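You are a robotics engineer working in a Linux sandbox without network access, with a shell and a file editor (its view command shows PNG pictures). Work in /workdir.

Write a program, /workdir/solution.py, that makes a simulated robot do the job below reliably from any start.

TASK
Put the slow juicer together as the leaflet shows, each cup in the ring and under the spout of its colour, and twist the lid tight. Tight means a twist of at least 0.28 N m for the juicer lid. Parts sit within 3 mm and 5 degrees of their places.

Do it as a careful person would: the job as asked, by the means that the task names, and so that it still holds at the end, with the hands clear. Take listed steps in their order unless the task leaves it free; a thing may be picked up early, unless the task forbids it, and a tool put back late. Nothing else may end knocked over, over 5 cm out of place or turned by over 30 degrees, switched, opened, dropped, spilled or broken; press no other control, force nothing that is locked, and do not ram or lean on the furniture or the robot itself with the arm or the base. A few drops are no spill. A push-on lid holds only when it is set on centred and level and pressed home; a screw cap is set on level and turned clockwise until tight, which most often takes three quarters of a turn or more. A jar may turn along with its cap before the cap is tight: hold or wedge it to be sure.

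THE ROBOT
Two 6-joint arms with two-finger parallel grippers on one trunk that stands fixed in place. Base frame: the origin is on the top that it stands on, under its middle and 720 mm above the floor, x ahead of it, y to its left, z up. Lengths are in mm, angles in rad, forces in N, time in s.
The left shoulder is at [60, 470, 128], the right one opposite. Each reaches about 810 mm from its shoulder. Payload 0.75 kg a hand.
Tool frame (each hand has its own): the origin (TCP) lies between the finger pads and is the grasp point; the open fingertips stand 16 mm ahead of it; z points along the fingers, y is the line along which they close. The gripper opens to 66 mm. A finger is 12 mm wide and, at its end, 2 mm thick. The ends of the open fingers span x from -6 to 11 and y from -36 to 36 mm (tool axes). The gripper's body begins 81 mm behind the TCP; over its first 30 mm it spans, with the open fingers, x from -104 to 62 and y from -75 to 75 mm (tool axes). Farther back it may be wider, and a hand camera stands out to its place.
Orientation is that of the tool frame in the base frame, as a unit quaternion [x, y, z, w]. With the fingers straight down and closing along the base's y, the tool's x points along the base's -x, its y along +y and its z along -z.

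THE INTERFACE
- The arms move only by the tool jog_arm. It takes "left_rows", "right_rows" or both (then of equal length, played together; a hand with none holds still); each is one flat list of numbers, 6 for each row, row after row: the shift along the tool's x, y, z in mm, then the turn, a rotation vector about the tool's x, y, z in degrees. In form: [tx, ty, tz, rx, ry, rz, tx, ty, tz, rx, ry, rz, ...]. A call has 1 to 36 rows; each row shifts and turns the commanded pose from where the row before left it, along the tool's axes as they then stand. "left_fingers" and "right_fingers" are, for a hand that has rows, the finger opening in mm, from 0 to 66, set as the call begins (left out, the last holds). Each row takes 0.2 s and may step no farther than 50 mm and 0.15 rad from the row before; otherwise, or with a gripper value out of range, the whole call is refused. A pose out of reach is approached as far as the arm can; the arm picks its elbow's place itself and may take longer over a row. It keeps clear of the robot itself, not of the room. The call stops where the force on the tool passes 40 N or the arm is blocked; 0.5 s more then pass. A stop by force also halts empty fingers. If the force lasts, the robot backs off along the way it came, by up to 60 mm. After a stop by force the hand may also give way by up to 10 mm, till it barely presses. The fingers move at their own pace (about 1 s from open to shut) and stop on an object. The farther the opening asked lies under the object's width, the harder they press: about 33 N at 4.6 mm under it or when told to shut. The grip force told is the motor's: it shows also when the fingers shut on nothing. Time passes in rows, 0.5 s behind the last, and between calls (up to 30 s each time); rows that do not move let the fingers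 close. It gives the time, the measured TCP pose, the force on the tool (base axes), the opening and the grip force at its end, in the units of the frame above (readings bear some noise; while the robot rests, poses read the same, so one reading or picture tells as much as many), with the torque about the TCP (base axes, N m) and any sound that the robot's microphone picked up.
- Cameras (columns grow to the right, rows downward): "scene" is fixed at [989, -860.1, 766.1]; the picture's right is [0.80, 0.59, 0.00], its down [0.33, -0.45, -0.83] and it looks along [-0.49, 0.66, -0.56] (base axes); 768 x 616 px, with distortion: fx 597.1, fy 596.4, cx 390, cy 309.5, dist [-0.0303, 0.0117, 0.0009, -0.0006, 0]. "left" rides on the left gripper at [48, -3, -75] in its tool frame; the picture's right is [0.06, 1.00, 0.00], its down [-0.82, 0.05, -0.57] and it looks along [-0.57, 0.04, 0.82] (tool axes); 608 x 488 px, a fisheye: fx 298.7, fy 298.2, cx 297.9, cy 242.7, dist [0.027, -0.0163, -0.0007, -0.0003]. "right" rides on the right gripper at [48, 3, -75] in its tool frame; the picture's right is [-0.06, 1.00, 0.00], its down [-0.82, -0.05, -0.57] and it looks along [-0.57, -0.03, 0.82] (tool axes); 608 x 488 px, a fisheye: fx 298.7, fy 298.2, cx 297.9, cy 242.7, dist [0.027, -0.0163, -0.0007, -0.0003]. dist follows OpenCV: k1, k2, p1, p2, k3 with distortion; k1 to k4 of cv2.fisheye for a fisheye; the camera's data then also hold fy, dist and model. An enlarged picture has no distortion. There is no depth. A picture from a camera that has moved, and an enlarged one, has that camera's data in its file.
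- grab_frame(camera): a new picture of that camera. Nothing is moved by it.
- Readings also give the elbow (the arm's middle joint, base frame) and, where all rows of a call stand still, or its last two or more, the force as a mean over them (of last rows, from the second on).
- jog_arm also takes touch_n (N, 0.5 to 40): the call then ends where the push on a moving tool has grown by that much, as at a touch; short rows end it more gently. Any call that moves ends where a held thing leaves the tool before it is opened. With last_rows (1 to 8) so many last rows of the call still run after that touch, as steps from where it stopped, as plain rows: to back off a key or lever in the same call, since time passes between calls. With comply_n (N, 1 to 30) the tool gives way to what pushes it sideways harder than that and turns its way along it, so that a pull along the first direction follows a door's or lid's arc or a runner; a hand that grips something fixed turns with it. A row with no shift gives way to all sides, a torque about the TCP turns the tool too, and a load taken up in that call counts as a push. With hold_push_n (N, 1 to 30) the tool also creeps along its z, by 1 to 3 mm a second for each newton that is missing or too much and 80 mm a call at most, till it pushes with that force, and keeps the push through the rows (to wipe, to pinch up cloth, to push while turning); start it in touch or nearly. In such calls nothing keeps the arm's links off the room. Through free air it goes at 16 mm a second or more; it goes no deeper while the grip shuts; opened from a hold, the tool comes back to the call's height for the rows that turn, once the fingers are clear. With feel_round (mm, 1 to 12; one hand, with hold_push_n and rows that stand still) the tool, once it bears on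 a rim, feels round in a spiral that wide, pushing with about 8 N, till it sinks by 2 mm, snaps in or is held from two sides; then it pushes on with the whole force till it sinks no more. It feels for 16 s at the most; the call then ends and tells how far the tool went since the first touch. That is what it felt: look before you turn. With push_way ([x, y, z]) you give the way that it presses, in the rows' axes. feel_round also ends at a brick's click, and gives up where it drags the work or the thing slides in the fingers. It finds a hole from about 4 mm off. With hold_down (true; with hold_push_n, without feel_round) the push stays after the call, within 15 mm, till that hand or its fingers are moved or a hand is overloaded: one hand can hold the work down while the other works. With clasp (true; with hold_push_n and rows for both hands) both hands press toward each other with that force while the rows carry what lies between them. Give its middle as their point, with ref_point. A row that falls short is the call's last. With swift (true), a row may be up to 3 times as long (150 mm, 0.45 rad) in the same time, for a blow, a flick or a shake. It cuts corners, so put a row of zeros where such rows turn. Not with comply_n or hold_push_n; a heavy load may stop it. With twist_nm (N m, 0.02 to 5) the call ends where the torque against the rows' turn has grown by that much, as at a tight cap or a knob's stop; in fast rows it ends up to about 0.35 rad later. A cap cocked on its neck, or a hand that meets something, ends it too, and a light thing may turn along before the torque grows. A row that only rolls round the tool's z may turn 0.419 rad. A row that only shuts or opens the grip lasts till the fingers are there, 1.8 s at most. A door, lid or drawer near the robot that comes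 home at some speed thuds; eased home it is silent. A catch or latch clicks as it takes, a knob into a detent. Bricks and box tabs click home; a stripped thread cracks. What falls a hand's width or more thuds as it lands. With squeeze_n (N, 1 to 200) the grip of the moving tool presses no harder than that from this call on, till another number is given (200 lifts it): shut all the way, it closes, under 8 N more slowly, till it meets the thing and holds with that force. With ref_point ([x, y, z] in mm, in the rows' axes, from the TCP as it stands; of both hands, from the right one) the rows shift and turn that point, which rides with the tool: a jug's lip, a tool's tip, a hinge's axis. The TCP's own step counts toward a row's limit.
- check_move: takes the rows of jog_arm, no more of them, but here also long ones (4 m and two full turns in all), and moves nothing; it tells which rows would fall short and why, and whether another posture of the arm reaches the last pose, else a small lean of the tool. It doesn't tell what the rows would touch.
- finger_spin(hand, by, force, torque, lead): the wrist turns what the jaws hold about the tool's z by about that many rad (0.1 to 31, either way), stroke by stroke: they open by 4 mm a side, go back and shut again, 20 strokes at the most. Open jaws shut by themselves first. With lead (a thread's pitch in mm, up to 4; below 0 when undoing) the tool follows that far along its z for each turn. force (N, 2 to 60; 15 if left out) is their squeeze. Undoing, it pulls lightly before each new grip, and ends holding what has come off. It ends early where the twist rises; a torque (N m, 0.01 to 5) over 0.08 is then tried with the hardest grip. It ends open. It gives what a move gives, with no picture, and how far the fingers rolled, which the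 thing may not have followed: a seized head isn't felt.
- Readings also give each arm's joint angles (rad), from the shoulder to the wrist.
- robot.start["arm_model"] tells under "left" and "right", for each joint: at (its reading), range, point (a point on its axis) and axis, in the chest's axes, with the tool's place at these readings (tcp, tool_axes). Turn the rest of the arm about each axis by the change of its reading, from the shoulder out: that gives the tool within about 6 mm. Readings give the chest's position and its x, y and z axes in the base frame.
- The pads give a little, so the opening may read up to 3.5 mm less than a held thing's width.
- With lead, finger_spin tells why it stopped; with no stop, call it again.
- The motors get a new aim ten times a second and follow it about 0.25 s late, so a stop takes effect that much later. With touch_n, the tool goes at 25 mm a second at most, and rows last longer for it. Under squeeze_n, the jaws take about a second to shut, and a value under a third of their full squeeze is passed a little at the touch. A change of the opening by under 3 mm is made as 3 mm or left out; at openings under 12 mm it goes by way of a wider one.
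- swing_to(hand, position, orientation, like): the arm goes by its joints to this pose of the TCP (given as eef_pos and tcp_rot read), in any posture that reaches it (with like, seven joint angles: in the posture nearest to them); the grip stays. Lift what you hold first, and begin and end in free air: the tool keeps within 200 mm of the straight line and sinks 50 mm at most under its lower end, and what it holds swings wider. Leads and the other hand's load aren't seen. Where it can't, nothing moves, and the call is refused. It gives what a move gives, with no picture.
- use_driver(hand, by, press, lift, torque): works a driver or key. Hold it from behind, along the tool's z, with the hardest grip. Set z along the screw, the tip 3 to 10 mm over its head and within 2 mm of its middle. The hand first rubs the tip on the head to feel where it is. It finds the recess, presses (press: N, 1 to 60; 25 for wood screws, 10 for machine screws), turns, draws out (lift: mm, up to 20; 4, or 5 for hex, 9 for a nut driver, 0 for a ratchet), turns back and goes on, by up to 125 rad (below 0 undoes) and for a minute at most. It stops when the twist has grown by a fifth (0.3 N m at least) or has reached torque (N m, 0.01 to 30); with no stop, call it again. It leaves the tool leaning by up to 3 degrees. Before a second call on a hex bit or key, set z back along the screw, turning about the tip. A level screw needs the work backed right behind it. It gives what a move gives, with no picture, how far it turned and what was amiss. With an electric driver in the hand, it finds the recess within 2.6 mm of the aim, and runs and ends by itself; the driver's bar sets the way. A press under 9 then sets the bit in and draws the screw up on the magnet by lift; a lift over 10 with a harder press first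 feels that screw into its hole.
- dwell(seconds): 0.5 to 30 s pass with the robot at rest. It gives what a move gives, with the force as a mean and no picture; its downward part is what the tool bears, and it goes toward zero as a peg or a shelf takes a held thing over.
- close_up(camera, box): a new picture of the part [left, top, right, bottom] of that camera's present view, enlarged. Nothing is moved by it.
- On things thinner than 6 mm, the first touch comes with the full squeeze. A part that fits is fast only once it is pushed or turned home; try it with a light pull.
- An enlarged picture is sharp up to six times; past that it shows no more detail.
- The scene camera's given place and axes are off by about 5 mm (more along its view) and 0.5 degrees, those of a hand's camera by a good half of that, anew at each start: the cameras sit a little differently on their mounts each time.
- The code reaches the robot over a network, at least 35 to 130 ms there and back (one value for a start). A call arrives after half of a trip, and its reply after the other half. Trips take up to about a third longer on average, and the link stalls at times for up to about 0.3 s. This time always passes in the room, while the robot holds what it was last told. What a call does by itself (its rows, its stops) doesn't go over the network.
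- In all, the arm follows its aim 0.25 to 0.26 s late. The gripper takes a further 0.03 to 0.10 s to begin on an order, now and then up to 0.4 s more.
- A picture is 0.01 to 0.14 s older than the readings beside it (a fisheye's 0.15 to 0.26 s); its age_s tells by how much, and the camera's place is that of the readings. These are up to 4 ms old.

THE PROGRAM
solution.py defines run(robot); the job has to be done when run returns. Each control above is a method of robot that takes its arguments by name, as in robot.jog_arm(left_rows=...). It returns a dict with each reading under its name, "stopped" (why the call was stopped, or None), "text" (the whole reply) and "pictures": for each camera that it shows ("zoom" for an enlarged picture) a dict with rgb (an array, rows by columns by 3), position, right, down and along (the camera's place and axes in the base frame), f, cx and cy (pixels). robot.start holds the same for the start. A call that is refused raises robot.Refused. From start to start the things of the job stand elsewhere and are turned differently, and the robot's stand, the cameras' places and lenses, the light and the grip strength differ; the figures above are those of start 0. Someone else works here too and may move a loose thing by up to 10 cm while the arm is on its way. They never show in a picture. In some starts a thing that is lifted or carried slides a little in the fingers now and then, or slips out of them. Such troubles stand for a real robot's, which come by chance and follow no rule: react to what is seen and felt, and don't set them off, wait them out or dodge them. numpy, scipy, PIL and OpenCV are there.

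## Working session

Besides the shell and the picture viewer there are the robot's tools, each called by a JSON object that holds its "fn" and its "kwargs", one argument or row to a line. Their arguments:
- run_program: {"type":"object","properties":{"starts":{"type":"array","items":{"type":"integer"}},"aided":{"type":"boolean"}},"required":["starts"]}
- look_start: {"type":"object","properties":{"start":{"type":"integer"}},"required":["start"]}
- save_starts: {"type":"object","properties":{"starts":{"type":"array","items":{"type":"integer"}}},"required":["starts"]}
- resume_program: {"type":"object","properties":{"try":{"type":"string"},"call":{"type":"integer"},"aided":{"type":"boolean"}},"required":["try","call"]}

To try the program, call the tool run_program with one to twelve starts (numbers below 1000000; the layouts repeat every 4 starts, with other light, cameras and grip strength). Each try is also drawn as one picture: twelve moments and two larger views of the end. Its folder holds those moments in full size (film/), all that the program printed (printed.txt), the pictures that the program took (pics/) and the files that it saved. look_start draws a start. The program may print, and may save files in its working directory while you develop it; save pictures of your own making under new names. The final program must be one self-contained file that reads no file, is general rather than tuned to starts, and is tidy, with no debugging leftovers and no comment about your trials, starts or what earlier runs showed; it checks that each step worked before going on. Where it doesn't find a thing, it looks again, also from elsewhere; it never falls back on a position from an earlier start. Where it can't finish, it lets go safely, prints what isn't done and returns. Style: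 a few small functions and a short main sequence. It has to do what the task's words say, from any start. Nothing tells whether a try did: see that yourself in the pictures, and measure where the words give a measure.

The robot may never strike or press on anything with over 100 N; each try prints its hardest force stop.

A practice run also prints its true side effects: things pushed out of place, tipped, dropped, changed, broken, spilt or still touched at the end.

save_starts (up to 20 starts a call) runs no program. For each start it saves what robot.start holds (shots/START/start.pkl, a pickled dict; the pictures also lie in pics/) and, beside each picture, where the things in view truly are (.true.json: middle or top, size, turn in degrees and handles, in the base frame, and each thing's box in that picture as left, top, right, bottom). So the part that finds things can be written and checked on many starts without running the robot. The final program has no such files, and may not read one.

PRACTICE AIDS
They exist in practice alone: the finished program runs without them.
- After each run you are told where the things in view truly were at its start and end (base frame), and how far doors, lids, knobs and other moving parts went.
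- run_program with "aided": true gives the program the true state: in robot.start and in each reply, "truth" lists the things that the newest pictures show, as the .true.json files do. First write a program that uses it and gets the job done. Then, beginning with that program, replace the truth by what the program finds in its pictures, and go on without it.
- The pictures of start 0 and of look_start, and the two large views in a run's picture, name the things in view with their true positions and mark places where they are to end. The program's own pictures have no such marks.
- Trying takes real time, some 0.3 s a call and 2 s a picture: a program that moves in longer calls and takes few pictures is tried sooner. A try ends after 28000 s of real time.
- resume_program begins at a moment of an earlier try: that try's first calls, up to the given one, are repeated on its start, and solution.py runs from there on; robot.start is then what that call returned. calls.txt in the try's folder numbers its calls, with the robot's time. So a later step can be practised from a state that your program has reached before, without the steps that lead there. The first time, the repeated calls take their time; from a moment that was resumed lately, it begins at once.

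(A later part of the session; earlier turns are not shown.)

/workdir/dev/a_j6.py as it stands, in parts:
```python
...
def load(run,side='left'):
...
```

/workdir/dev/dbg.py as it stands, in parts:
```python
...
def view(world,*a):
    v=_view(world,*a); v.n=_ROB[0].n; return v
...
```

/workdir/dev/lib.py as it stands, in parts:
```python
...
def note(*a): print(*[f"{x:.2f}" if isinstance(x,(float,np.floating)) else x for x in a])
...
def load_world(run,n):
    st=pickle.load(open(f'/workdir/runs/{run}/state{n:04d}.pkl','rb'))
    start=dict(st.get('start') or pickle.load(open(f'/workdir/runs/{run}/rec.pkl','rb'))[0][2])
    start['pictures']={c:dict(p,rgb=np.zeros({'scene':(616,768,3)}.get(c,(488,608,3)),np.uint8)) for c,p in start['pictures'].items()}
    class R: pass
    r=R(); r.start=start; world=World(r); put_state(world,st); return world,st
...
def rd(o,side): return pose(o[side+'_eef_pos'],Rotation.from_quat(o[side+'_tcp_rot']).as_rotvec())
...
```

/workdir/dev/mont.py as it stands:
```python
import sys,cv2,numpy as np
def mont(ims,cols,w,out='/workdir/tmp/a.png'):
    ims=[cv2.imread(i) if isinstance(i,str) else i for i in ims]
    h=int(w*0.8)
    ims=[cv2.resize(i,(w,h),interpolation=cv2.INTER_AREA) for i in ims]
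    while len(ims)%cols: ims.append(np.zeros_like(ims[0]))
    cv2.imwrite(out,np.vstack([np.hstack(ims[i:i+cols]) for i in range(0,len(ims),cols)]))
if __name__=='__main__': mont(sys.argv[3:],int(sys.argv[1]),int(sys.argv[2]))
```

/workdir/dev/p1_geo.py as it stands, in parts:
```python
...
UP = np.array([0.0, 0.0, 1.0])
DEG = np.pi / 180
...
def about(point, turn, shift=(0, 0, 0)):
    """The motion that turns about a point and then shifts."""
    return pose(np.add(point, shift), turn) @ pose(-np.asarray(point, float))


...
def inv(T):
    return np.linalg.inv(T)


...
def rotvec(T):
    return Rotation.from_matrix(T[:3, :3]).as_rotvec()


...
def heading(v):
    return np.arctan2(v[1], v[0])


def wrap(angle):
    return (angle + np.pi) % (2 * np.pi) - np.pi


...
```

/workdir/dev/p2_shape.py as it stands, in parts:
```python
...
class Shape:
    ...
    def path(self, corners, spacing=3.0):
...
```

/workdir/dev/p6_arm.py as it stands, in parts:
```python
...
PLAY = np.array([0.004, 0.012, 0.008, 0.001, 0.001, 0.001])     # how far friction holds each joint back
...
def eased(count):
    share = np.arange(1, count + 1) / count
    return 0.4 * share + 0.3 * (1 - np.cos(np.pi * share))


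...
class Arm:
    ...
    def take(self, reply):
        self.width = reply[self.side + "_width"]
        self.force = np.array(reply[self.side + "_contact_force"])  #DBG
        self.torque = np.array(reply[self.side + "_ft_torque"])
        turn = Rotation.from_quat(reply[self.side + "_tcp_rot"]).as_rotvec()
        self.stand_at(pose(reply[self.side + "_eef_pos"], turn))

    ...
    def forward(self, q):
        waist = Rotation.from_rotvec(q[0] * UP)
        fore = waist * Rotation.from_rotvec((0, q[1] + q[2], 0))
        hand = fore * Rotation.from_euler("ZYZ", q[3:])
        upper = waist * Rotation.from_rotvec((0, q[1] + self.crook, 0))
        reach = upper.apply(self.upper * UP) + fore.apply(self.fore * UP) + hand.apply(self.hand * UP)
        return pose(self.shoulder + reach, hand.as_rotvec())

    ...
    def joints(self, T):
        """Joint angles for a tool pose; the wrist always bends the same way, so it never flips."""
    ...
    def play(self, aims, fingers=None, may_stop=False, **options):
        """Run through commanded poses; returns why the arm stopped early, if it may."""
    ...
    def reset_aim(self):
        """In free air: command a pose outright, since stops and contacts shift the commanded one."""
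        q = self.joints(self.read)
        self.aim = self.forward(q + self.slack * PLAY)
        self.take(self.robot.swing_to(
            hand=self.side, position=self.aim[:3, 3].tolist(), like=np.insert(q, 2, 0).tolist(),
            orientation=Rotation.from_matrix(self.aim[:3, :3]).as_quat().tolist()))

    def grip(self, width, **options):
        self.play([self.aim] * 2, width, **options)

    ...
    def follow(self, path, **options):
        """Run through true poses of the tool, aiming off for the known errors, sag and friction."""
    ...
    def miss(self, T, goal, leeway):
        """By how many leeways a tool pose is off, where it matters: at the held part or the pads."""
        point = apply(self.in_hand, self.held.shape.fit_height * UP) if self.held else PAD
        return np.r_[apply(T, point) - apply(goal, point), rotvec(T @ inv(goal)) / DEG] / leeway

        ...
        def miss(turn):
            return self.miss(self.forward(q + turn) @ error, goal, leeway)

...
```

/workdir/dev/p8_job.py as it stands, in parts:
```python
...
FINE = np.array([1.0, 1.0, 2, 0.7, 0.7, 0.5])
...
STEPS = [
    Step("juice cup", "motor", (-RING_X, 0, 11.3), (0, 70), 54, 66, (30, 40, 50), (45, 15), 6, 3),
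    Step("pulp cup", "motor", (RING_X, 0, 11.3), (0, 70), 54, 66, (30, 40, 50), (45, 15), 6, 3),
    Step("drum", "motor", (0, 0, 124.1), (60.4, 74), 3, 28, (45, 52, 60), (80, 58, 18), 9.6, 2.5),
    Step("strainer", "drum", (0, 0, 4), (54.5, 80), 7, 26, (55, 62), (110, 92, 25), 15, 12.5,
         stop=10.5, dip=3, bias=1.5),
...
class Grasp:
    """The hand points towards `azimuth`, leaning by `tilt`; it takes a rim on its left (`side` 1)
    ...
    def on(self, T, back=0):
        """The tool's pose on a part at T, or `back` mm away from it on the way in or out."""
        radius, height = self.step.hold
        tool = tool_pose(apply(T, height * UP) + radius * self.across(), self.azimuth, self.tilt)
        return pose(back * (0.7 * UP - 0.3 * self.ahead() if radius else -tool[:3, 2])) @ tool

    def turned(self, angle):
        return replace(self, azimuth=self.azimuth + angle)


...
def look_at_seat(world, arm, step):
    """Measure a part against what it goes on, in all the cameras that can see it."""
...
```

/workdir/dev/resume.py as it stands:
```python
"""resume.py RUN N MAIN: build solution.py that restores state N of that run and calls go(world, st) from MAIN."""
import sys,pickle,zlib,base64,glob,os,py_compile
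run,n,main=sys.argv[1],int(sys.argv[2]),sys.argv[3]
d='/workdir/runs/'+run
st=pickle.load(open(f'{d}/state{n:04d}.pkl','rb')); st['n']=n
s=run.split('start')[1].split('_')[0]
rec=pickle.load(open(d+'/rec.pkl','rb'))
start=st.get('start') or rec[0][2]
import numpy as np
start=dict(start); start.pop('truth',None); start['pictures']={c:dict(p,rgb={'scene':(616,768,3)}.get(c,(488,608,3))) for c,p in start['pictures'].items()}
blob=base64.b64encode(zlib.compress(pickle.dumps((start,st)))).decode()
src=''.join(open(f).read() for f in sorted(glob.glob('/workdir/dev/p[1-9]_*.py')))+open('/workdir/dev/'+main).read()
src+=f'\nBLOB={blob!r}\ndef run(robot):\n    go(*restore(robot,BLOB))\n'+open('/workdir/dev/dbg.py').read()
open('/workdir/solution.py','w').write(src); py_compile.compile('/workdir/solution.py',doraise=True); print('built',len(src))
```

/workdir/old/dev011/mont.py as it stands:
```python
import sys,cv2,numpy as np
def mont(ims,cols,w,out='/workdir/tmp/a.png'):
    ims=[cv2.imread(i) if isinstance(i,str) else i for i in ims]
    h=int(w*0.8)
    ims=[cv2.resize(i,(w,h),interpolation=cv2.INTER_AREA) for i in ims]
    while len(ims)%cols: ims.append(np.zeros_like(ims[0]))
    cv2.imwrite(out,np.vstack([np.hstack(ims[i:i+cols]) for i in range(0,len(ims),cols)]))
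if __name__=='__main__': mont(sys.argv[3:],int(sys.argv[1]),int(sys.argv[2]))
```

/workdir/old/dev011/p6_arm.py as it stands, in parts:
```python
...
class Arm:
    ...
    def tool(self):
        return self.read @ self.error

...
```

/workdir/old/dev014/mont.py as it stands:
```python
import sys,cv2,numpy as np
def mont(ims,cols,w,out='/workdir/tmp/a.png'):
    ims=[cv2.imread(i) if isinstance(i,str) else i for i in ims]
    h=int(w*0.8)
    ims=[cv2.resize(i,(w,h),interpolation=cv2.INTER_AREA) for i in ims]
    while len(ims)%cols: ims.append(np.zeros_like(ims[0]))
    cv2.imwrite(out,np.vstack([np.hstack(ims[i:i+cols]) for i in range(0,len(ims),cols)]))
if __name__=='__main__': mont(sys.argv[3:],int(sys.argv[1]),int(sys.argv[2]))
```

{"fn": "resume_program", "kwargs": {
  "try": "015_start5",
  "call": 428,
  "aided": true
}}

```text
start 5: the program ran to its end; ended at 637 s after 119 calls; force stops 0; side effects: none; picture: runs/017_start5/film.png
truly, at the start (base frame, mm): juicer motor middle [469.0, -45.0, 87.0], turned 86.0 degrees; juice cup middle [572.0, -418.0, 56.0], turned 97.0 degrees; pulp cup middle [537.0, 378.0, 56.0], turned 90.0 degrees; juicer drum middle [426.0, -366.0, 51.0], turned 97.0 degrees; juicer strainer middle [528.0, 238.0, 46.0], turned 90.0 degrees; juicer auger middle [556.0, -289.0, 51.0], turned 97.0 degrees; juicer pusher middle [378.0, 214.0, 50.0], turned 90.0 degrees; juicer lid middle [390.0, 354.0, 51.0], turned 90.0 degrees; juicer leaflet middle [173.0, -33.0, 133.0], turned 92.0 degrees; grey draining board middle [453.0, 300.0, 4.0], turned 90.0 degrees; white draining board middle [486.0, -358.0, 4.0], turned 97.0 degrees
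truly, at the end (base frame, mm): juicer motor middle [469.0, -45.0, 87.0], turned 86.0 degrees; juice cup middle [461.0, -153.0, 60.0], turned 161.0 degrees; pulp cup middle [476.0, 63.0, 60.0], turned 35.0 degrees; juicer drum middle [468.0, -46.0, 168.0], turned 86.0 degrees; juicer strainer middle [468.0, -45.0, 167.0], turned 87.0 degrees; juicer auger middle [469.0, -45.0, 182.0], turned 86.0 degrees; juicer pusher middle [378.0, 214.0, 50.0], turned 90.0 degrees; juicer lid middle [468.0, -46.0, 241.0], turned -7.0 degrees; juicer leaflet middle [173.0, -33.0, 133.0], turned 92.0 degrees; grey draining board middle [453.0, 300.0, 4.0], turned 90.0 degrees; white draining board middle [486.0, -358.0, 4.0], turned 97.0 degrees
```

```bash
cd /workdir; grep -v 'steer\|OFF' runs/017_start5/log.txt | cut -c1-220 | head -90
```

```text
[428|510] lag [  1.3  -2.9 -12.3   0.8   1.1  -0.5] [ 1. -1.  1. -1.  1.  1.]
[429|514] lag [ -3.   -1.7 -11.3   0.7   0.7  -0.5]
[429|514] lag [-12.2  -4.5 -18.    2.3  -3.9  -0.6] [-0.6 -0.9 -0.9 -1.   0.5  1. ]
[430|515] lag [ 2.4 -0.5 -9.9 -1.3  0.7 -0.4]
[431|516] travel left gap 28 up 0.00 0.00 q [-0.9 -0.1  1.6 -0.   0.8  0. ] 0
[433|519] TEXT ['left hand out of reach, approached as far as the arm can: row 1 (row 1: joint 4, 6 at its end (1 is at the shoulder); short by 4.0 mm and 0.017 rad)']
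[433|519]   arrived [ 10.3 -15.8 -11.6  -0.7   1.   -5.4]
[434|519]  look lid l:73/48,74,63,76,54,99 [3.1 1.3] est [ -1.4  -0.1 200.8   0. ] TRUE [ -1.   0. 202.   0.]
[434|519] travel right gap 28 up 0.00 0.00 q [ 0.5  0.3  1.1  0.7  1.2 -1. ] 0.08
[436|523]   arrived [ 0.5  1.8 -1.8 -0.1  0.   0.3]
[436|523] lag [ -1.2  -0.2 -12.5  -1.1   1.4  -0.3]
[438|523]  look lid s:90/79,66,61,96,84,56|r:75/48,54,78,53 [1.4 0.3] [0.4 0.1] [0.9 0. ] est [ -1.2  -0.3 201.1   0.1] TRUE [ -1.   0. 202.   0.]
[441|526]  look lid s:89/82,65,56,96,85,63|r:73/50,51,63,42 [0.1 0.2] [0.3 0.1] [1.1 0. ] est [ -1.3  -0.1 200.9   0. ] TRUE [ -1.   0. 202.   0.]
[447|533]  look lid s:89/80,63,66,98,87,77|r:66/45,48,59,38 [0.7 0.2] [0.1 0. ] [0.8 0. ] est [ -1.3  -0.2 201.    0. ] TRUE [ -1.   0. 202.   0.]
[451|536]  look lid s:90/77,57,65,96,87,65|r:68/51,52,42,42 [0.4 0.1] [0. 0.] [0.9 0. ] est [ -1.3  -0.1 200.9   0. ] TRUE [ -1.   0. 202.   0.]
[453|538] TRUTH start ('lid', 84.0, [468.0, -45.0, 245.0], 0) ('drum', 87.0, [468.0, -45.0, 168.0], 0) ('motor', 86.0, [469.0, -45.0, 87.0], 0)
[454|540] width 47.40 torque [ 27. -12.  -2.] [ 4.   3.9 -0.3]
[454|540] CHECKPOINT stroke 454
[455|548] stroke 0 None turned [  0.2   0.3 -70.2] torque [13. -9. 21.] [-2.4 -5.9  0.2] [ 1.5  1.4 -0.3  0.3  0.1 -0.2]
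[455|548] lag [  2.7  -2.7 -14.5  -1.5   1.    0.1]
[456|548] TRUTH after ('lid', 13.0, [469.0, -45.0, 242.0], 0) ('drum', 85.0, [469.0, -45.0, 168.0], 0) ('motor', 86.0, [469.0, -45.0, 87.0], 0)
[457|549] open torque [-6.  3.  2.] [-1.6 -3.3 -0.1] [ 1.2  2.2  0.7  0.6 -0.1 -0.7]
[460|549]  look lid s:89/79,66,71,95,33|l:81/78,69,57,78,30|r:67/53,61,35 [1.4 0.4] [1.1 0.1] [3.3 0.1] [1.5 0. ] [1.1 0.1] est [ -0.2   0.  197.7   0. ] TRUE [  0.   0. 199.   0.]
[464|556]  look lid s:87/82,66,73,94,30|l:84/71,68,59,82,33|r:70/44,51,28 [0.3 0.1] [0.5 0.2] [0.1 0.2] [0.8 0. ] [0.1 0. ] est [ -0.2   0.1 197.7   0. ] TRUE [  0.   0. 199.   0.]
[465|556] TRUTH back ('lid', 13.0, [469.0, -45.0, 242.0], 0) ('drum', 85.0, [469.0, -45.0, 168.0], 0) ('motor', 86.0, [469.0, -45.0, 87.0], 0)
[466|559] width 48.00 torque [ 13.  -9. -10.] [-4.8 -1.9 -0.9]
[466|559] CHECKPOINT stroke 466
[467|564] STOPPED stopped in row 13 (right hand): the torque grew by the amount asked; the commanded pose is now the measured one
[467|564] stroke 1 stopped in row 13 (right hand): the torque grew by the amount asked; the commanded pose is now the measured one turned [  0.   -0.3 -23. ] torque [ -3.  -1. -10.] [ 0.8  0.8 -0.8] [ 0.7  1.7  2.6 -0.1 
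[467|564] lag [ 0.  0.  0. -0. -0. -0.]
[468|564] TRUTH after ('lid', -7.0, [468.0, -45.0, 241.0], 0) ('drum', 86.0, [468.0, -45.0, 168.0], 0) ('motor', 86.0, [469.0, -45.0, 87.0], 0)
[469|566] open torque [ 4. -5.  2.] [-0.8 -1.9 -0.4] [ 0.9  1.2  2.3 -0.1 -0.1 46.9]
[472|566]  look lid s:89/82,72,73,95,30|l:85/76,70,66,80,30|r:74/53,59,26 [0.2 0. ] [0.2 0.1] [0.9 0. ] [0.9 0. ] [0.7 0.1] est [ -0.9   0.6 196.8   0.1] TRUE [ -1.   0. 198.   0.]
[476|570]  look lid s:87/80,71,73,94,27|l:85/76,67,65,79,34|r:71/43,50,31 [0.1 0. ] [0.3 0.1] [0.1 0.1] [0.9 0. ] [0.1 0.1] est [ -0.9   0.6 196.8   0. ] TRUE [ -1.   0. 198.   0.]
[477|570] TRUTH back ('lid', -7.0, [468.0, -45.0, 241.0], 0) ('drum', 86.0, [468.0, -45.0, 168.0], 0) ('motor', 86.0, [469.0, -45.0, 87.0], 0)
[478|573] width 48.20 torque [-11.  36.  11.] [1.6 1.  2.7]
[478|573] CHECKPOINT stroke 478
[479|576] STOPPED stopped in row 8 (right hand): the torque grew by the amount asked; the commanded pose is now the measured one
[479|576] stroke 2 stopped in row 8 (right hand): the torque grew by the amount asked; the commanded pose is now the measured one turned [ -0.1  -0.5 -12. ] torque [  2. -14.  -2.] [-0.9  0.4 -1.2] [ 0.7  2.8  2.9 -0.4 -
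[479|576] lag [ 0.  0.  0.  0. -0. -0.]
[480|576] TRUTH after ('lid', -7.0, [469.0, -45.0, 241.0], 0) ('drum', 85.0, [469.0, -45.0, 168.0], 0) ('motor', 86.0, [469.0, -45.0, 87.0], 0)
[481|578] open torque [ 1. -7. -5.] [-2.  -2.1 -0.8] [-0.   2.8  2.7 -0.2 -0.3 58. ]
[484|578]  look lid s:87/80,75,72,94,34|l:86/73,69,60,78,29|r:67/49,52,24 [0.1 0. ] [0.1 0.1] [0.  0.1] [0.9 0. ] [0.4 0.1] est [ -0.5   0.8 196.8   0.1] TRUE [  0.   0. 198.   0.]
[488|581]  look lid s:87/80,75,70,94,25|l:87/71,67,62,78,30|r:73/43,52,24 [0.1 0. ] [0.3 0.1] [0.  0.1] [0.9 0. ] [0. 0.] est [ -0.5   0.8 196.8   0. ] TRUE [  0.   0. 198.   0.]
[491|585] TRUTH back ('lid', -7.0, [469.0, -45.0, 241.0], 0) ('drum', 85.0, [469.0, -45.0, 168.0], 0) ('motor', 86.0, [469.0, -45.0, 87.0], 0)
[492|586] width 48.20 torque [-3. -3. -2.] [-2.1 -0.2 -0.7]
[492|586] CHECKPOINT stroke 492
[493|589] STOPPED stopped in row 7 (right hand): the torque grew by the amount asked; the commanded pose is now the measured one
[493|589] stroke 3 stopped in row 7 (right hand): the torque grew by the amount asked; the commanded pose is now the measured one turned [ -0.2  -1.  -10.6] torque [ 22. -18. -11.] [-2.6 -1.2 -1.9] [-0.1 -0.3  3.  -0.8 -
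[493|589] lag [ 0.  0.  0. -0.  0. -0.]
[494|589] TRUTH after ('lid', -7.0, [467.0, -46.0, 241.0], 1) ('drum', 86.0, [468.0, -46.0, 168.0], 1) ('motor', 86.0, [469.0, -45.0, 87.0], 0)
[495|591] open torque [ -2. -10.  -3.] [-5.6 -4.6 -2.2] [-0.7 -0.5  2.9 -0.8 -0.4 59.7]
[498|591]  look lid s:87/81,73,73,96,66|l:88/75,67,62,80,78|r:71/46,54,45 [0.1 0. ] [0.2 0.1] [0.  0.1] [0.8 0. ] [1.2 0.1] est [ -1.2  -0.3 196.8   0.1] TRUE [ -1.  -1. 198.   0.]
[502|594]  look lid s:85/80,69,71,94,72|l:87/76,68,63,78,76|r:75/44,54,49 [0.1 0. ] [0.3 0. ] [0.  0.1] [0.8 0. ] [0. 0.] est [ -1.1  -0.4 196.8   0. ] TRUE [ -1.  -1. 198.   0.]
[505|598] TRUTH back ('lid', -7.0, [468.0, -46.0, 241.0], 0) ('drum', 86.0, [468.0, -46.0, 168.0], 0) ('motor', 86.0, [469.0, -45.0, 87.0], 0)
[506|600] width 48.20 torque [ 2. -4. 12.] [-3.3 -1.8  0.1]
[506|600] CHECKPOINT stroke 506
[507|603] STOPPED stopped in row 7 (right hand): the torque grew by the amount asked; the commanded pose is now the measured one
[507|603] stroke 4 stopped in row 7 (right hand): the torque grew by the amount asked; the commanded pose is now the measured one turned [  0.2  -0.7 -11.3] torque [ 17. -21.  -5.] [-1.2  0.  -0.3] [ 2.3  1.8  2.9 -0.2 -
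[507|603] lag [ 0.  0.  0. -0.  0.  0.]
[508|603] TRUTH after ('lid', -8.0, [469.0, -46.0, 241.0], 0) ('drum', 85.0, [469.0, -46.0, 168.0], 0) ('motor', 86.0, [469.0, -45.0, 87.0], 0)
[509|604] open torque [ 8. -5.  0.] [-3.8 -2.4 -2.2] [ 2.1  1.2  2.2 -0.6 -0.6 59. ]
[512|604]  look lid s:88/82,79,72,92,28|l:87/72,68,61,80,60|r:68/49,43,41 [0. 0.] [0.3 0. ] [0.1 0.1] [0.9 0. ] [0.7 0. ] est [ -0.4  -0.8 196.9   0. ] TRUE [  0.  -1. 198.   0.]
[516|607]  look lid s:87/80,74,67,95,29|l:86/78,73,61,79,61|r:71/43,53,48 [0. 0.] [0.3 0.1] [0. 0.] [1.2 0. ] [0.1 0. ] est [ -0.4  -0.8 196.9   0. ] TRUE [  0.  -1. 198.   0.]
[519|611] TRUTH back ('lid', -8.0, [469.0, -46.0, 241.0], 0) ('drum', 85.0, [469.0, -46.0, 168.0], 0) ('motor', 86.0, [469.0, -45.0, 87.0], 0)
[520|612] width 48.20 torque [16. -2. -2.] [-5.7 -3.2 -0.4]
[520|612] CHECKPOINT stroke 520
[521|616] STOPPED stopped in row 8 (right hand): the torque grew by the amount asked; the commanded pose is now the measured one
[521|616] stroke 5 stopped in row 8 (right hand): the torque grew by the amount asked; the commanded pose is now the measured one turned [  0.3  -0.7 -10.6] torque [ 11. -34. -29.] [-3.1 -1.1 -0.5] [-0.4  1.6  3.7 -0.1 -
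[521|616] lag [ 0.  0.  0.  0.  0. -0.]
[522|616] TRUTH after ('lid', -6.0, [467.0, -46.0, 241.0], 1) ('drum', 86.0, [468.0, -46.0, 168.0], 1) ('motor', 86.0, [469.0, -45.0, 87.0], 0)
[523|617] open torque [ 5. -5. -2.] [-4.3 -3.3 -3. ] [-1.   1.1  2.6 -0.6 -0.6 59.5]
[526|617]  look lid s:86/83,61,68,96,66|l:87/74,67,65,79,68|r:71/45,54,40 [0.1 0. ] [0.2 0.2] [0.1 0.1] [1.1 0. ] [0.9 0.1] est [ -1.3  -0.2 196.8   0.1] TRUE [ -1.  -1. 198.   0.]
[530|620]  look lid s:83/80,59,70,94,77|l:87/74,65,64,79,69|r:73/42,58,42 [0.1 0. ] [0.2 0.1] [0.  0.1] [0.8 0. ] [0.1 0.1] est [ -1.3  -0.2 196.8   0. ] TRUE [ -1.  -1. 198.   0.]
[533|624] TRUTH back ('lid', -6.0, [468.0, -46.0, 241.0], 0) ('drum', 86.0, [468.0, -46.0, 168.0], 0) ('motor', 86.0, [469.0, -45.0, 87.0], 0)
[534|626] width 48.20 torque [ 14.   3. -11.] [-6.1 -2.4  0.2]
[534|626] CHECKPOINT stroke 534
[535|628] STOPPED stopped in row 8 (right hand): the torque grew by the amount asked; the commanded pose is now the measured one
[535|628] stroke 6 stopped in row 8 (right hand): the torque grew by the amount asked; the commanded pose is now the measured one turned [  0.1  -0.9 -12.3] torque [ 15. -28.  -3.] [-1.3 -0.2 -0.9] [ 1.3  0.9  3.4 -0.5 -
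[535|628] lag [ 0.  0.  0. -0.  0.  0.]
[536|628] TRUTH after ('lid', -7.0, [467.0, -47.0, 242.0], 1) ('drum', 86.0, [468.0, -46.0, 168.0], 1) ('motor', 86.0, [469.0, -45.0, 87.0], 0)
[537|630] open torque [ 2. -8. -4.] [-4.6 -2.4 -2.7] [ 0.4  1.1  3.3 -0.3 -0.6 58. ]
[540|630]  look lid s:88/81,74,71,96,68|l:86/75,63,65,81,77|r:71/48,48,43 [0.1 0. ] [0.2 0.1] [0.1 0. ] [0.8 0. ] [0.3 0. ] est [ -1.   -0.5 196.8   0.1] TRUE [ -1.  -1. 198.   0.]
[544|633]  look lid s:87/79,70,69,93,75|l:88/75,69,63,78,75|r:72/42,55,51 [0.1 0. ] [0.2 0.1] [0.  0.1] [0.8 0. ] [0. 0.] est [ -1.   -0.5 196.8   0. ] TRUE [ -1.  -1. 198.   0.]
[547|637] TRUTH back ('lid', -7.0, [468.0, -46.0, 241.0], 0) ('drum', 86.0, [468.0, -46.0, 168.0], 0) ('motor', 86.0, [469.0, -45.0, 87.0], 0)
[547|637] cpu 31.02
```

```bash
cd /workdir; cat > tmp/t.py <<'E'
import sys; sys.path.insert(0,'/workdir/dev')
from lib import *
world,st=load_world('015_start5',17)
for run in ('015_start5','015_start4','017_start5'):
  rec=pickle.load(open(f'/workdir/runs/{run}/rec.pkl','rb'))
  for arm in world.arms:
    last=0
    for i,(k,a,o) in enumerate(rec):
        if arm.side+'_eef_pos' in o:
            q=np.delete(o[arm.side+'_joint angles'],2); d=abs(q-arm.joints(rd(o,arm.side))).max()>0.2
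            if d!=last or (run[2]=='7' and i<8): print(run,arm.side,i,k,o['time_s'],q,arm.joints(rd(o,arm.side)))
            last=d
print(rec[1][1],rec[1][2]['text']); print(rec[39][2]['text'])
print(arm.limits)
E
python3 tmp/t.py; grep -n '^\[4[0-9][0-9]' runs/015_start5/log.txt | grep -v look | sed -n 1,200p | grep -A6 'CHECKPOINT twist' | cut -c1-150
```

```text
015_start5 left 0 start 0.0 [ 0.85 -0.05  1.4   0.    1.81  0.85] [-0.85 -0.05  1.4   0.    1.81 -0.85]
015_start5 left 2 jog_arm 3.9 [-0.01 -0.42  1.64  0.    1.74 -0.01] [ 0.01 -0.42  1.65 -0.    1.74  0.01]
015_start5 left 76 jog_arm 94.9 [ 0.11 -0.08  1.76  0.13  1.06 -0.2 ] [-0.11 -0.08  1.76 -0.13  1.06  0.2 ]
015_start5 left 487 jog_arm 591.6 [-0.01 -0.46  1.67  0.01  1.74  0.03] [ 0.01 -0.46  1.67 -0.    1.74 -0.03]
015_start4 left 0 start 0.0 [0.6  0.05 1.39 0.   1.72 0.6 ] [-0.6   0.05  1.39 -0.    1.71 -0.6 ]
015_start4 left 2 jog_arm 3.6 [ 0.   -0.41  1.64  0.    1.74  0.01] [-0.   -0.41  1.64 -0.    1.74 -0.  ]
015_start4 left 71 jog_arm 82.7 [ 0.14 -0.03  1.69  0.14  1.09 -0.24] [-0.14 -0.03  1.69 -0.14  1.09  0.24]
015_start4 left 112 jog_arm 128.4 [-0.03 -0.4   1.63  0.03  1.76 -0.04] [ 0.03 -0.4   1.63 -0.03  1.76  0.03]
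015_start4 left 118 jog_arm 141.1 [ 0.67 -0.15  1.58  0.03  1.04 -0.03] [-0.66 -0.15  1.58 -0.03  1.04  0.03]
017_start5 left 0 start 509.8 [ 0.68  0.27  1.41  1.09  0.64 -1.22] [-0.68  0.26  1.41 -1.09  0.64  1.22]
017_start5 left 1 swing_to 514.2 [ 0.68  0.26  1.44 -2.03 -0.64  1.9 ] [-0.68  0.26  1.44 -1.11  0.64  1.25]
017_start5 left 2 swing_to 515.0 [ 0.68  0.26  1.44 -2.04 -0.64  1.9 ] [-0.68  0.26  1.44 -1.11  0.64  1.25]
017_start5 left 3 jog_arm 516.0 [ 0.68  0.26  1.44 -2.04 -0.64  1.9 ] [-0.68  0.26  1.44 -1.11  0.64  1.25]
017_start5 left 4 jog_arm 517.9 [ 0.86  0.01  1.54 -2.93 -0.73  2.93] [-0.86  0.01  1.54 -0.22  0.73  0.21]
017_start5 left 5 jog_arm 518.7 [ 0.88 -0.04  1.57 -3.03 -0.74  3.05] [-0.88 -0.04  1.57 -0.11  0.74  0.09]
017_start5 left 7 jog_arm 521.8 [ 0.88 -0.04  1.57 -3.03 -0.74  3.05] [-0.88 -0.04  1.58 -0.11  0.74  0.09]
017_start5 right 0 start 509.8 [ 0.84 -0.35  1.82 -0.04  0.77  0.07] [ 0.84 -0.35  1.82 -0.04  0.76  0.07]
017_start5 right 1 swing_to 514.2 [ 0.84 -0.35  1.82 -0.04  0.77  0.07] [ 0.84 -0.35  1.82 -0.04  0.76  0.07]
017_start5 right 2 swing_to 515.0 [ 0.84 -0.35  1.82 -0.06  0.77  0.09] [ 0.84 -0.35  1.82 -0.06  0.77  0.09]
017_start5 right 3 jog_arm 516.0 [ 0.84 -0.35  1.82 -0.06  0.78  0.09] [ 0.84 -0.35  1.82 -0.06  0.77  0.09]
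017_start5 right 4 jog_arm 517.9 [ 0.84 -0.35  1.82 -0.06  0.78  0.09] [ 0.84 -0.35  1.82 -0.06  0.77  0.09]
017_start5 right 5 jog_arm 518.7 [ 0.84 -0.35  1.82 -0.06  0.78  0.09] [ 0.84 -0.35  1.82 -0.06  0.77  0.09]
017_start5 right 7 jog_arm 521.8 [ 0.62  0.11  1.33  0.52  1.04 -0.67] [ 0.62  0.11  1.33  0.52  1.04 -0.67]
{'hand': 'left', 'position': [450.0572514921431, 22.019419793922793, 300.9397860992332], 'like': [-0.6775748919438069, 0.2656078710467891, 0.0, 1.4146339767321219, -1.0971518880482019, 0.6424938238035245, 1.2288760439651756], 'orientation': [0.48734573234472367, 0.6636319017770744, -0.3428472357884013, 0.45226387101047605]} time_s: 514.2
left_eef_pos: [447.1, 20.3, 289.7]
left_tcp_rot: [0.491, 0.666, -0.344, 0.444]
left_contact_force: [-4.1, 2.5, -0.7]
left_ft_torque: [-0.04, 0.01, 0.08]
left_width: 66.0
left_grasp_force: 0.1
left_joint angles: [0.679, 0.26, 0.0, 1.442, -2.033, -0.644, 1.895]
left_elbow: [164.9, 385.0, 403.0]
right_eef_pos: [337.3, -170.7, 336.7]
right_tcp_rot: [-0.341, 0.832, 0.176, 0.401]
right_contact_force: [0.1, 0.4, 0.9]
right_ft_torque: [0.06, 0.02, 0.0]
right_width: 66.0
right_grasp_force: 0.1
right_joint angles: [0.836, -0.353, 0.0, 1.824, -0.035, 0.766, 0.07]
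right_elbow: [28.0, -505.1, 430.0]
chest position: [-0.2, -0.0, 128.1]
chest axes: [[1.0, 0.0, 0.0], [0.0, 1.0, 0.0], [0.0, 0.0, 1.0]]
time_s: 564.2
left_eef_pos: [362.5, 75.1, 313.6]
left_tcp_rot: [0.406, 0.81, -0.209, 0.367]
left_contact_force: [-0.5, 0.1, -0.3]
left_ft_torque: [0.1, 0.04, 0.01]
left_width: 66.0
left_grasp_force: 0.0
left_joint angles: [0.887, -0.047, 0.0, 1.578, -3.032, -0.745, 3.051]
left_elbow: [88.8, 435.0, 431.1]
right_eef_pos: [464.6, -44.5, 271.3]
right_tcp_rot: [-0.422, 0.788, 0.212, 0.394]
right_contact_force: [0.8, 0.8, -0.8]
right_ft_torque: [-0.03, -0.01, -0.1]
right_width: 48.4
right_grasp_force: 24.3
right_joint angles: [0.745, 0.246, 0.0, 1.368, 0.325, 0.639, -0.408]
right_elbow: [156.1, -381.1, 404.1]
right joints allow a turn about the tool's z of: [3.491, -2.618]
chest position: [-0.2, -0.0, 128.1]
chest axes: [[1.0, 0.0, -0.0001], [0.0, 1.0, 0.0], [0.0001, 0.0, 1.0]]
stopped in row 13 (right hand): the torque grew by the amount asked; the commanded pose is now the measured one
[[-3.05  3.05]
 [-1.82  1.22]
 [ 0.03  3.11]
 [-3.05  3.05]
 [-1.83  2.2 ]
 [-3.05  3.05]]
442:[428|510] CHECKPOINT twist 428
443:[428|510] CHECKPOINT pusher 428
445:[429|510] PLAN pusher 1.48 left -87.43 -70.79 80.00 1
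446:[431|514] travel left gap 28 up 0.00 40.00 q [ 0.   0.2  2.2 -1.5  1.4  2.4] 0
447:[433|519]   arrived [-2.1 -2.1 -0.6 -0.2  0.5 -0.2]
451:[441|527] grasp miss [ 0.9 -0.   1.7 -0.1 -0.4  0.5]
452:[442|530] width 30.40
```

```bash
cd /workdir; python3 - <<'E'
p='dev/p6_arm.py'; s=open(p).read()
s=s.replace('''        self.width = reply[self.side + "_width"]
''','''        self.width, self.angles = reply[self.side + "_width"], list(reply[self.side + "_joint angles"])
''').replace('''        q = self.joints(self.read)
        self.aim = self.forward(q + self.slack * PLAY)
''','''        self.aim = self.forward(self.joints(self.read) + self.slack * PLAY)
''').replace("like=np.insert(q, 2, 0).tolist()","like=self.angles")
open(p,'w').write(s)
E
sed -n '1,3p;425,432p;476,480p' runs/017_start5/calls.txt | cut -c1-150
cat > dev/x7.py <<'E'


def truth(world, tag):
    world.view(None)
    t = world.robot.truth
    note("TRUTH", tag, *[(n, t[n]['yaw'], t[n]['centre'], t[n].get('tilt')) for n in ('lid', 'drum')])


def go(world, st):
    left, arm = world.arms
    lid, step = world.parts["lid"], STEPS[5]
    axis, start = lid.T[:3, 3], arm.tool
    aims = [about(axis, -a * DEG * UP, -min(a / 3, 3) * UP) @ start for a in np.r_[np.arange(1, 20, 1.5), np.arange(20, 50, 3)]]
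    for k, T in enumerate(aims):
        arm.follow([T] if k == 0 else [T @ inv(aims[k - 1]) @ arm.tool])
        t1 = arm.torque[2]
        arm.play([arm.aim] * 5)
        note("step", k, "turned", rotvec(arm.tool @ inv(start)) / DEG, "lag", arm.miss(arm.read, arm.aim, 1), "torque", t1 * 100, arm.torque * 100, arm.force, arm.width)
        if k % 3 == 2: truth(world, "")
    arm.grip(66)
    truth(world, "open")
E
python3 dev/resume.py 017_start5 478 x7.py
```

```text
1 2.4 s jog_arm
2 3.9 s jog_arm
3 4.0 s grab_frame
425 509.5 s jog_arm
426 509.6 s close_up
427 509.7 s close_up
428 509.8 s grab_frame
429 514.2 s swing_to
430 515.0 s swing_to
431 516.0 s jog_arm
432 517.9 s jog_arm
476 569.9 s grab_frame
477 571.9 s grab_frame
478 573.3 s jog_arm
479 576.2 s jog_arm
480 576.3 s grab_frame
built 78692
```

{"fn": "resume_program", "kwargs": {
  "try": "017_start5",
  "call": 478,
  "aided": true
}}

```text
start 5: the program ran to its end; ended at 633 s after 55 calls; force stops 0; side effects: none; picture: runs/018_start5/film.png
truly, at the start (base frame, mm): juicer motor middle [469.0, -45.0, 87.0], turned 86.0 degrees; juice cup middle [572.0, -418.0, 56.0], turned 97.0 degrees; pulp cup middle [537.0, 378.0, 56.0], turned 90.0 degrees; juicer drum middle [426.0, -366.0, 51.0], turned 97.0 degrees; juicer strainer middle [528.0, 238.0, 46.0], turned 90.0 degrees; juicer auger middle [556.0, -289.0, 51.0], turned 97.0 degrees; juicer pusher middle [378.0, 214.0, 50.0], turned 90.0 degrees; juicer lid middle [390.0, 354.0, 51.0], turned 90.0 degrees; juicer leaflet middle [173.0, -33.0, 133.0], turned 92.0 degrees; grey draining board middle [453.0, 300.0, 4.0], turned 90.0 degrees; white draining board middle [486.0, -358.0, 4.0], turned 97.0 degrees
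truly, at the end (base frame, mm): juicer motor middle [469.0, -45.0, 87.0], turned 86.0 degrees; juice cup middle [461.0, -153.0, 60.0], turned 161.0 degrees; pulp cup middle [476.0, 63.0, 60.0], turned 35.0 degrees; juicer drum middle [469.0, -46.0, 168.0], turned 85.0 degrees; juicer strainer middle [469.0, -45.0, 167.0], turned 88.0 degrees; juicer auger middle [469.0, -45.0, 182.0], turned 87.0 degrees; juicer pusher middle [378.0, 214.0, 50.0], turned 90.0 degrees; juicer lid middle [469.0, -46.0, 241.0], turned -7.0 degrees; juicer leaflet middle [173.0, -33.0, 133.0], turned 92.0 degrees; grey draining board middle [453.0, 300.0, 4.0], turned 90.0 degrees; white draining board middle [486.0, -358.0, 4.0], turned 97.0 degrees
```

```bash
cd /workdir; grep -v 'steer\|OFF' runs/018_start5/log.txt | cut -c1-220 | head -90
```

```text
[480|576] step 0 turned [-0.1  0.  -1. ] lag [ 4.7 -0.5 -5.  -0.3  0.7 -0.1] torque 26.00 [ 0. 18. 29.] [7.6 4.3 2.5] 48.20
[482|578] step 1 turned [ 0.4 -0.5 -2.4] lag [ 4.8 -0.7 -4.7  0.1  0.1  0.1] torque 33.00 [ 3.  6. 31.] [7.2 4.9 1.4] 47.80
[484|581] step 2 turned [ 0.1 -0.6 -4.2] lag [ 5.1 -0.2 -4.  -0.1  0.1 -0.2] torque 30.00 [-1.  2. 33.] [8.1 4.9 1.4] 47.60
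[485|581] TRUTH  ('lid', -8.0, [469.0, -45.0, 241.0], 0) ('drum', 85.0, [469.0, -45.0, 168.0], 0)
[487|583] step 3 turned [ 0.  -0.3 -5.5] lag [ 5.1 -0.1 -3.4 -0.1  0.4 -0. ] torque 39.00 [ 5.  5. 37.] [8.4 5.4 1.7] 47.40
[489|586] step 4 turned [ 0.3 -0.7 -6.9] lag [ 5.2 -0.2 -3.1  0.2  0.   0.1] torque 40.00 [-1. 10. 42.] [9.  6.7 2.8] 47.20
[491|588] step 5 turned [ 0.  -0.7 -8.7] lag [ 4.9 -1.1 -2.5 -0.   0.  -0.2] torque 41.00 [-1.  6. 41.] [8.7 5.4 2.2] 47.20
[492|588] TRUTH  ('lid', -8.0, [469.0, -45.0, 241.0], 0) ('drum', 85.0, [469.0, -45.0, 168.0], 0)
[494|591] step 6 turned [ -0.4  -0.6 -10.2] lag [ 4.9 -1.7 -2.6 -0.3  0.2 -0.1] torque 62.00 [ 0. 19. 60.] [5.9 3.1 3. ] 47.20
[496|593] step 7 turned [ -0.2  -0.9 -11.4] lag [ 4.7 -1.9 -2.5 -0.2 -0.1  0.2] torque 62.00 [-3. 29. 64.] [5.7 2.  2.5] 47.20
[498|596] step 8 turned [ -0.4  -0.8 -13.3] lag [ 4.8 -1.6 -2.5 -0.3  0.  -0.2] torque 50.00 [-6. 26. 50.] [4.4 0.8 2.5] 47.20
[499|596] TRUTH  ('lid', -8.0, [469.0, -45.0, 241.0], 0) ('drum', 85.0, [469.0, -45.0, 168.0], 0)
[501|598] step 9 turned [ -0.7  -0.9 -14.7] lag [ 4.8 -1.5 -2.  -0.5 -0.   0. ] torque 48.00 [-1. 18. 50.] [7.2 3.5 2.4] 47.20
[503|601] step 10 turned [ -0.6  -0.9 -16.5] lag [ 4.7 -0.9 -2.3 -0.3 -0.1 -0.3] torque 57.00 [ 7.  1. 50.] [5.1 3.1 0. ] 47.20
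[505|603] step 11 turned [ -0.9  -1.  -17.9] lag [ 4.8 -0.7 -2.2 -0.5 -0.1 -0.1] torque 48.00 [ 0. 14. 48.] [6.5 4.7 2.6] 47.20
[506|603] TRUTH  ('lid', -8.0, [469.0, -45.0, 241.0], 0) ('drum', 85.0, [469.0, -45.0, 168.0], 0)
[508|606] step 12 turned [ -0.5  -1.  -19.4] lag [ 5.2 -0.5 -2.1 -0.1 -0.1 -0.1] torque 14.00 [-5.  1. 17.] [5.8 3.6 0.6] 46.80
[510|608] step 13 turned [ -0.5  -0.8 -20.5] lag [ 5.4 -0.5 -2.  -0.1  0.  -0.1] torque 25.00 [-3. 12. 30.] [7.4 5.  1.9] 46.60
[512|611] step 14 turned [ -0.5  -1.  -23.6] lag [ 6.   0.4 -1.7 -0.  -0.1 -0.2] torque 26.00 [ 2.  4. 30.] [8.2 6.1 3.1] 46.00
[513|611] TRUTH  ('lid', -8.0, [469.0, -45.0, 241.0], 0) ('drum', 85.0, [469.0, -45.0, 168.0], 0)
[515|613] step 15 turned [ -0.4  -1.2 -26.5] lag [ 6.4  0.9 -1.7  0.1 -0.3  0. ] torque 33.00 [ 7. -2. 31.] [8.3 5.8 2.5] 45.60
[517|616] step 16 turned [ -0.5  -1.6 -29.5] lag [ 5.6  1.2 -1.3 -0.1 -0.6  0. ] torque 58.00 [ 2.  2. 45.] [8.1 7.2 3.1] 45.40
[519|618] step 17 turned [ -0.6  -1.1 -32.8] lag [ 5.3  0.7 -0.4  0.1 -0.  -0.1] torque 17.00 [10. -9. 18.] [7.1 6.1 2.2] 44.80
[520|618] TRUTH  ('lid', -7.0, [467.0, -48.0, 242.0], 1) ('drum', 86.0, [468.0, -46.0, 169.0], 1)
[522|621] step 18 turned [ -0.5  -1.5 -35.9] lag [ 4.5 -0.2  1.1  0.2 -0.4 -0.1] torque 47.00 [ 17. -11.  27.] [5.1 3.8 0.3] 44.80
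[524|623] step 19 turned [ -0.8  -1.5 -39. ] lag [ 2.3 -2.6  6.5  0.2 -0.5 -0.1] torque 35.00 [ 8.  1. 29.] [-0.2 -1.8  0.6] 44.20
[526|626] step 20 turned [ -0.6  -1.7 -42.1] lag [ 2.4 -2.4  6.8  0.4 -0.8 -0.1] torque 17.00 [  0. -16.  20.] [-0.6 -3.  -0.5] 44.00
[527|626] TRUTH  ('lid', -8.0, [466.0, -49.0, 243.0], 2) ('drum', 85.0, [468.0, -47.0, 170.0], 2)
[529|629] step 21 turned [ -1.   -1.8 -45. ] lag [ 2.2 -2.1  6.6  0.1 -0.6  0.1] torque 64.00 [-5.  9. 41.] [ 0.4 -2.4  0.9] 44.00
[531|631] step 22 turned [ -0.9  -2.2 -48.2] lag [ 2.7 -2.   6.8  0.1 -0.9 -0.1] torque 49.00 [12.  5. 45.] [ 0.3 -3.3 -0.5] 43.80
[533|633] TRUTH open ('lid', -7.0, [469.0, -46.0, 241.0], 0) ('drum', 85.0, [469.0, -46.0, 168.0], 0)
[533|633] cpu 1.30
```

```bash
cd /workdir; cat > tmp/t.py <<'E'
import pickle,glob
for d in sorted(glob.glob('/workdir/runs/01[0-5]*/rec.pkl')):
    rec=pickle.load(open(d,'rb'))
    print(d[14:26],{s:[(round(o[s+'_width']),o[s+'_grasp_force']) for k,a,o in rec if a.get(s+'_fingers')==0] for s in('left','right')})
E
python3 tmp/t.py | cut -c1-250; ls runs/017_start5/pics | sed -n 1,30p | tr '\n' ' '; python3 dev/mont.py 1 1900 runs/017_start5/look0476.jpg
```

```text
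010_start4/r {'left': [], 'right': []}
011_start2/r {'left': [(52, 32.5), (5, 33.0), (47, 32.1)], 'right': [(54, 32.6), (4, 32.7), (17, 32.6)]}
011_start4/r {'left': [(54, 24.9), (7, 24.6), (47, 24.8), (30, 25.1)], 'right': [(54, 25.1), (3, 24.6), (17, 24.8)]}
011_start5/r {'left': [(52, 24.3), (5, 23.6), (44, 24.0), (26, 23.8)], 'right': [(55, 23.7), (5, 24.3), (17, 23.6)]}
012_start4/r {'left': [], 'right': []}
013_start4/r {'left': [], 'right': []}
014_start4/r {'left': [], 'right': []}
015_start4/r {'left': [(55, 25.0)], 'right': [(54, 24.9), (3, 25.2)]}
015_start5/r {'left': [(52, 23.9), (6, 24.2), (47, 23.7), (30, 23.9)], 'right': [(55, 23.7), (5, 23.9), (17, 23.6)]}
475_left.json 475_left.png 481_left.json 481_left.png 484_zoom.json 484_zoom.png 485_right.json 485_right.png 487_zoom.json 487_zoom.png 488_right.json 488_right.png 493_zoom.json 493_zoom.png 494_right.json 494_right.png 497_zoom.json 497_zoom.png 499_right.json 499_right.png 501_scene.json 501_scene.png 504_scene.json 504_scene.png 506_zoom.json 506_zoom.png 507_zoom.json 507_zoom.png 508_right.json 508_right.png 
```

View /workdir/runs/017_start5/look0476.jpg

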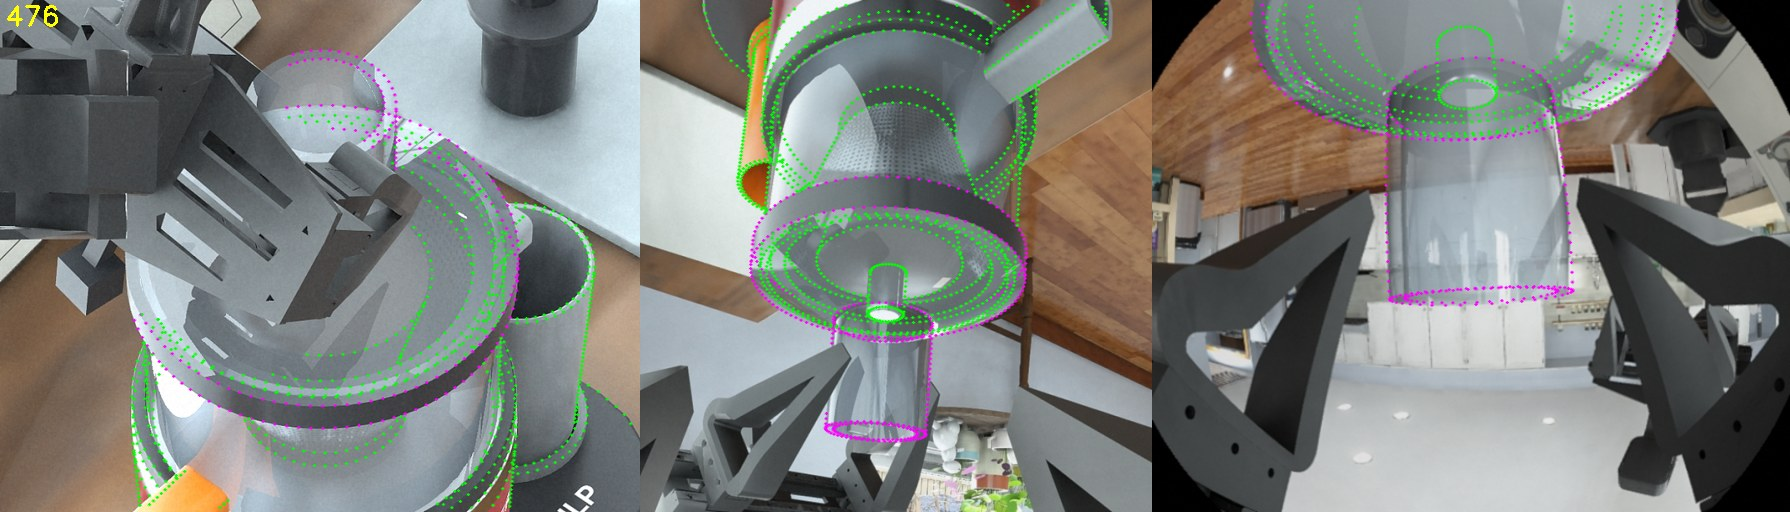

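```bash
cd /workdir; cat > dev/x7.py <<'E'


def truth(world, tag):
    world.view(None)
    t = world.robot.truth
    note("TRUTH", tag, *[(n, t[n]['yaw'], t[n]['centre'], t[n].get('tilt')) for n in ('lid', 'drum')])


def go(world, st):
    left, arm = world.arms
    lid, step = world.parts["lid"], STEPS[5]
    middle = heading(lid.T[:3, 3] - arm.shoulder)
    grasp = Grasp(step, middle + 30 * DEG, 52 * DEG, 1)
    for width, limit, back in ((66, 0.03, 0), (66, 0.1, 0), (66, 0.2, 0), (0, 0.55, 0), (0, 0.7, 0), (0, 0.45, -6), (0, 0.55, -6), (0, 0.7, -6), (0, 0.9, -6), (0, 0.55, -14), (0, 0.7, -14)):
        arm.grip(66)
        arm.reset_aim()
        now = wrap(heading(arm.tool[:, 2]) - grasp.azimuth)
        arm.follow([grasp.turned(s * now).on(lid.T, back) for s in 1 - eased(int(abs(now) / DEG / 4) + 1)])
        if not width: look_at_seat(world, arm, step)
        arm.go(grasp.on(lid.T, back), 2 * FINE)
        arm.grip(width)
        w = arm.width
        axis, start = lid.T[:3, 3], arm.tool
        path = [about(axis, -a * DEG * UP, -min(a / 3, 3) * UP) @ start for a in np.arange(2, 41, 2)]
        stop = arm.follow(path, may_stop=True, twist_nm=limit)
        note("STROKE", width, limit, back, stop and stop[:18], "turned", rotvec(arm.tool @ inv(start)) / DEG, "torque", arm.torque * 100, arm.force, w, arm.width)
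        truth(world, "after")
    arm.grip(66)
    truth(world, "open")
E
python3 dev/resume.py 017_start5 478 x7.py
```

```text
built 79207
```

{"fn": "resume_program", "kwargs": {
  "try": "017_start5",
  "call": 478,
  "aided": true
}}

```text
start 5: the program ran to its end; ended at 736 s after 110 calls; force stops 0; side effects: none; picture: runs/019_start5/film.png
truly, at the start (base frame, mm): juicer motor middle [469.0, -45.0, 87.0], turned 86.0 degrees; juice cup middle [572.0, -418.0, 56.0], turned 97.0 degrees; pulp cup middle [537.0, 378.0, 56.0], turned 90.0 degrees; juicer drum middle [426.0, -366.0, 51.0], turned 97.0 degrees; juicer strainer middle [528.0, 238.0, 46.0], turned 90.0 degrees; juicer auger middle [556.0, -289.0, 51.0], turned 97.0 degrees; juicer pusher middle [378.0, 214.0, 50.0], turned 90.0 degrees; juicer lid middle [390.0, 354.0, 51.0], turned 90.0 degrees; juicer leaflet middle [173.0, -33.0, 133.0], turned 92.0 degrees; grey draining board middle [453.0, 300.0, 4.0], turned 90.0 degrees; white draining board middle [486.0, -358.0, 4.0], turned 97.0 degrees
truly, at the end (base frame, mm): juicer motor middle [469.0, -45.0, 87.0], turned 86.0 degrees; juice cup middle [461.0, -153.0, 60.0], turned 161.0 degrees; pulp cup middle [476.0, 63.0, 60.0], turned 35.0 degrees; juicer drum middle [469.0, -46.0, 168.0], turned 85.0 degrees; juicer strainer middle [469.0, -46.0, 167.0], turned 66.0 degrees; juicer auger middle [469.0, -45.0, 182.0], turned 87.0 degrees; juicer pusher middle [378.0, 214.0, 50.0], turned 90.0 degrees; juicer lid middle [469.0, -46.0, 241.0], turned -7.0 degrees; juicer leaflet middle [173.0, -33.0, 133.0], turned 92.0 degrees; grey draining board middle [453.0, 300.0, 4.0], turned 90.0 degrees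; white draining board middle [486.0, -358.0, 4.0], turned 97.0 degrees
```

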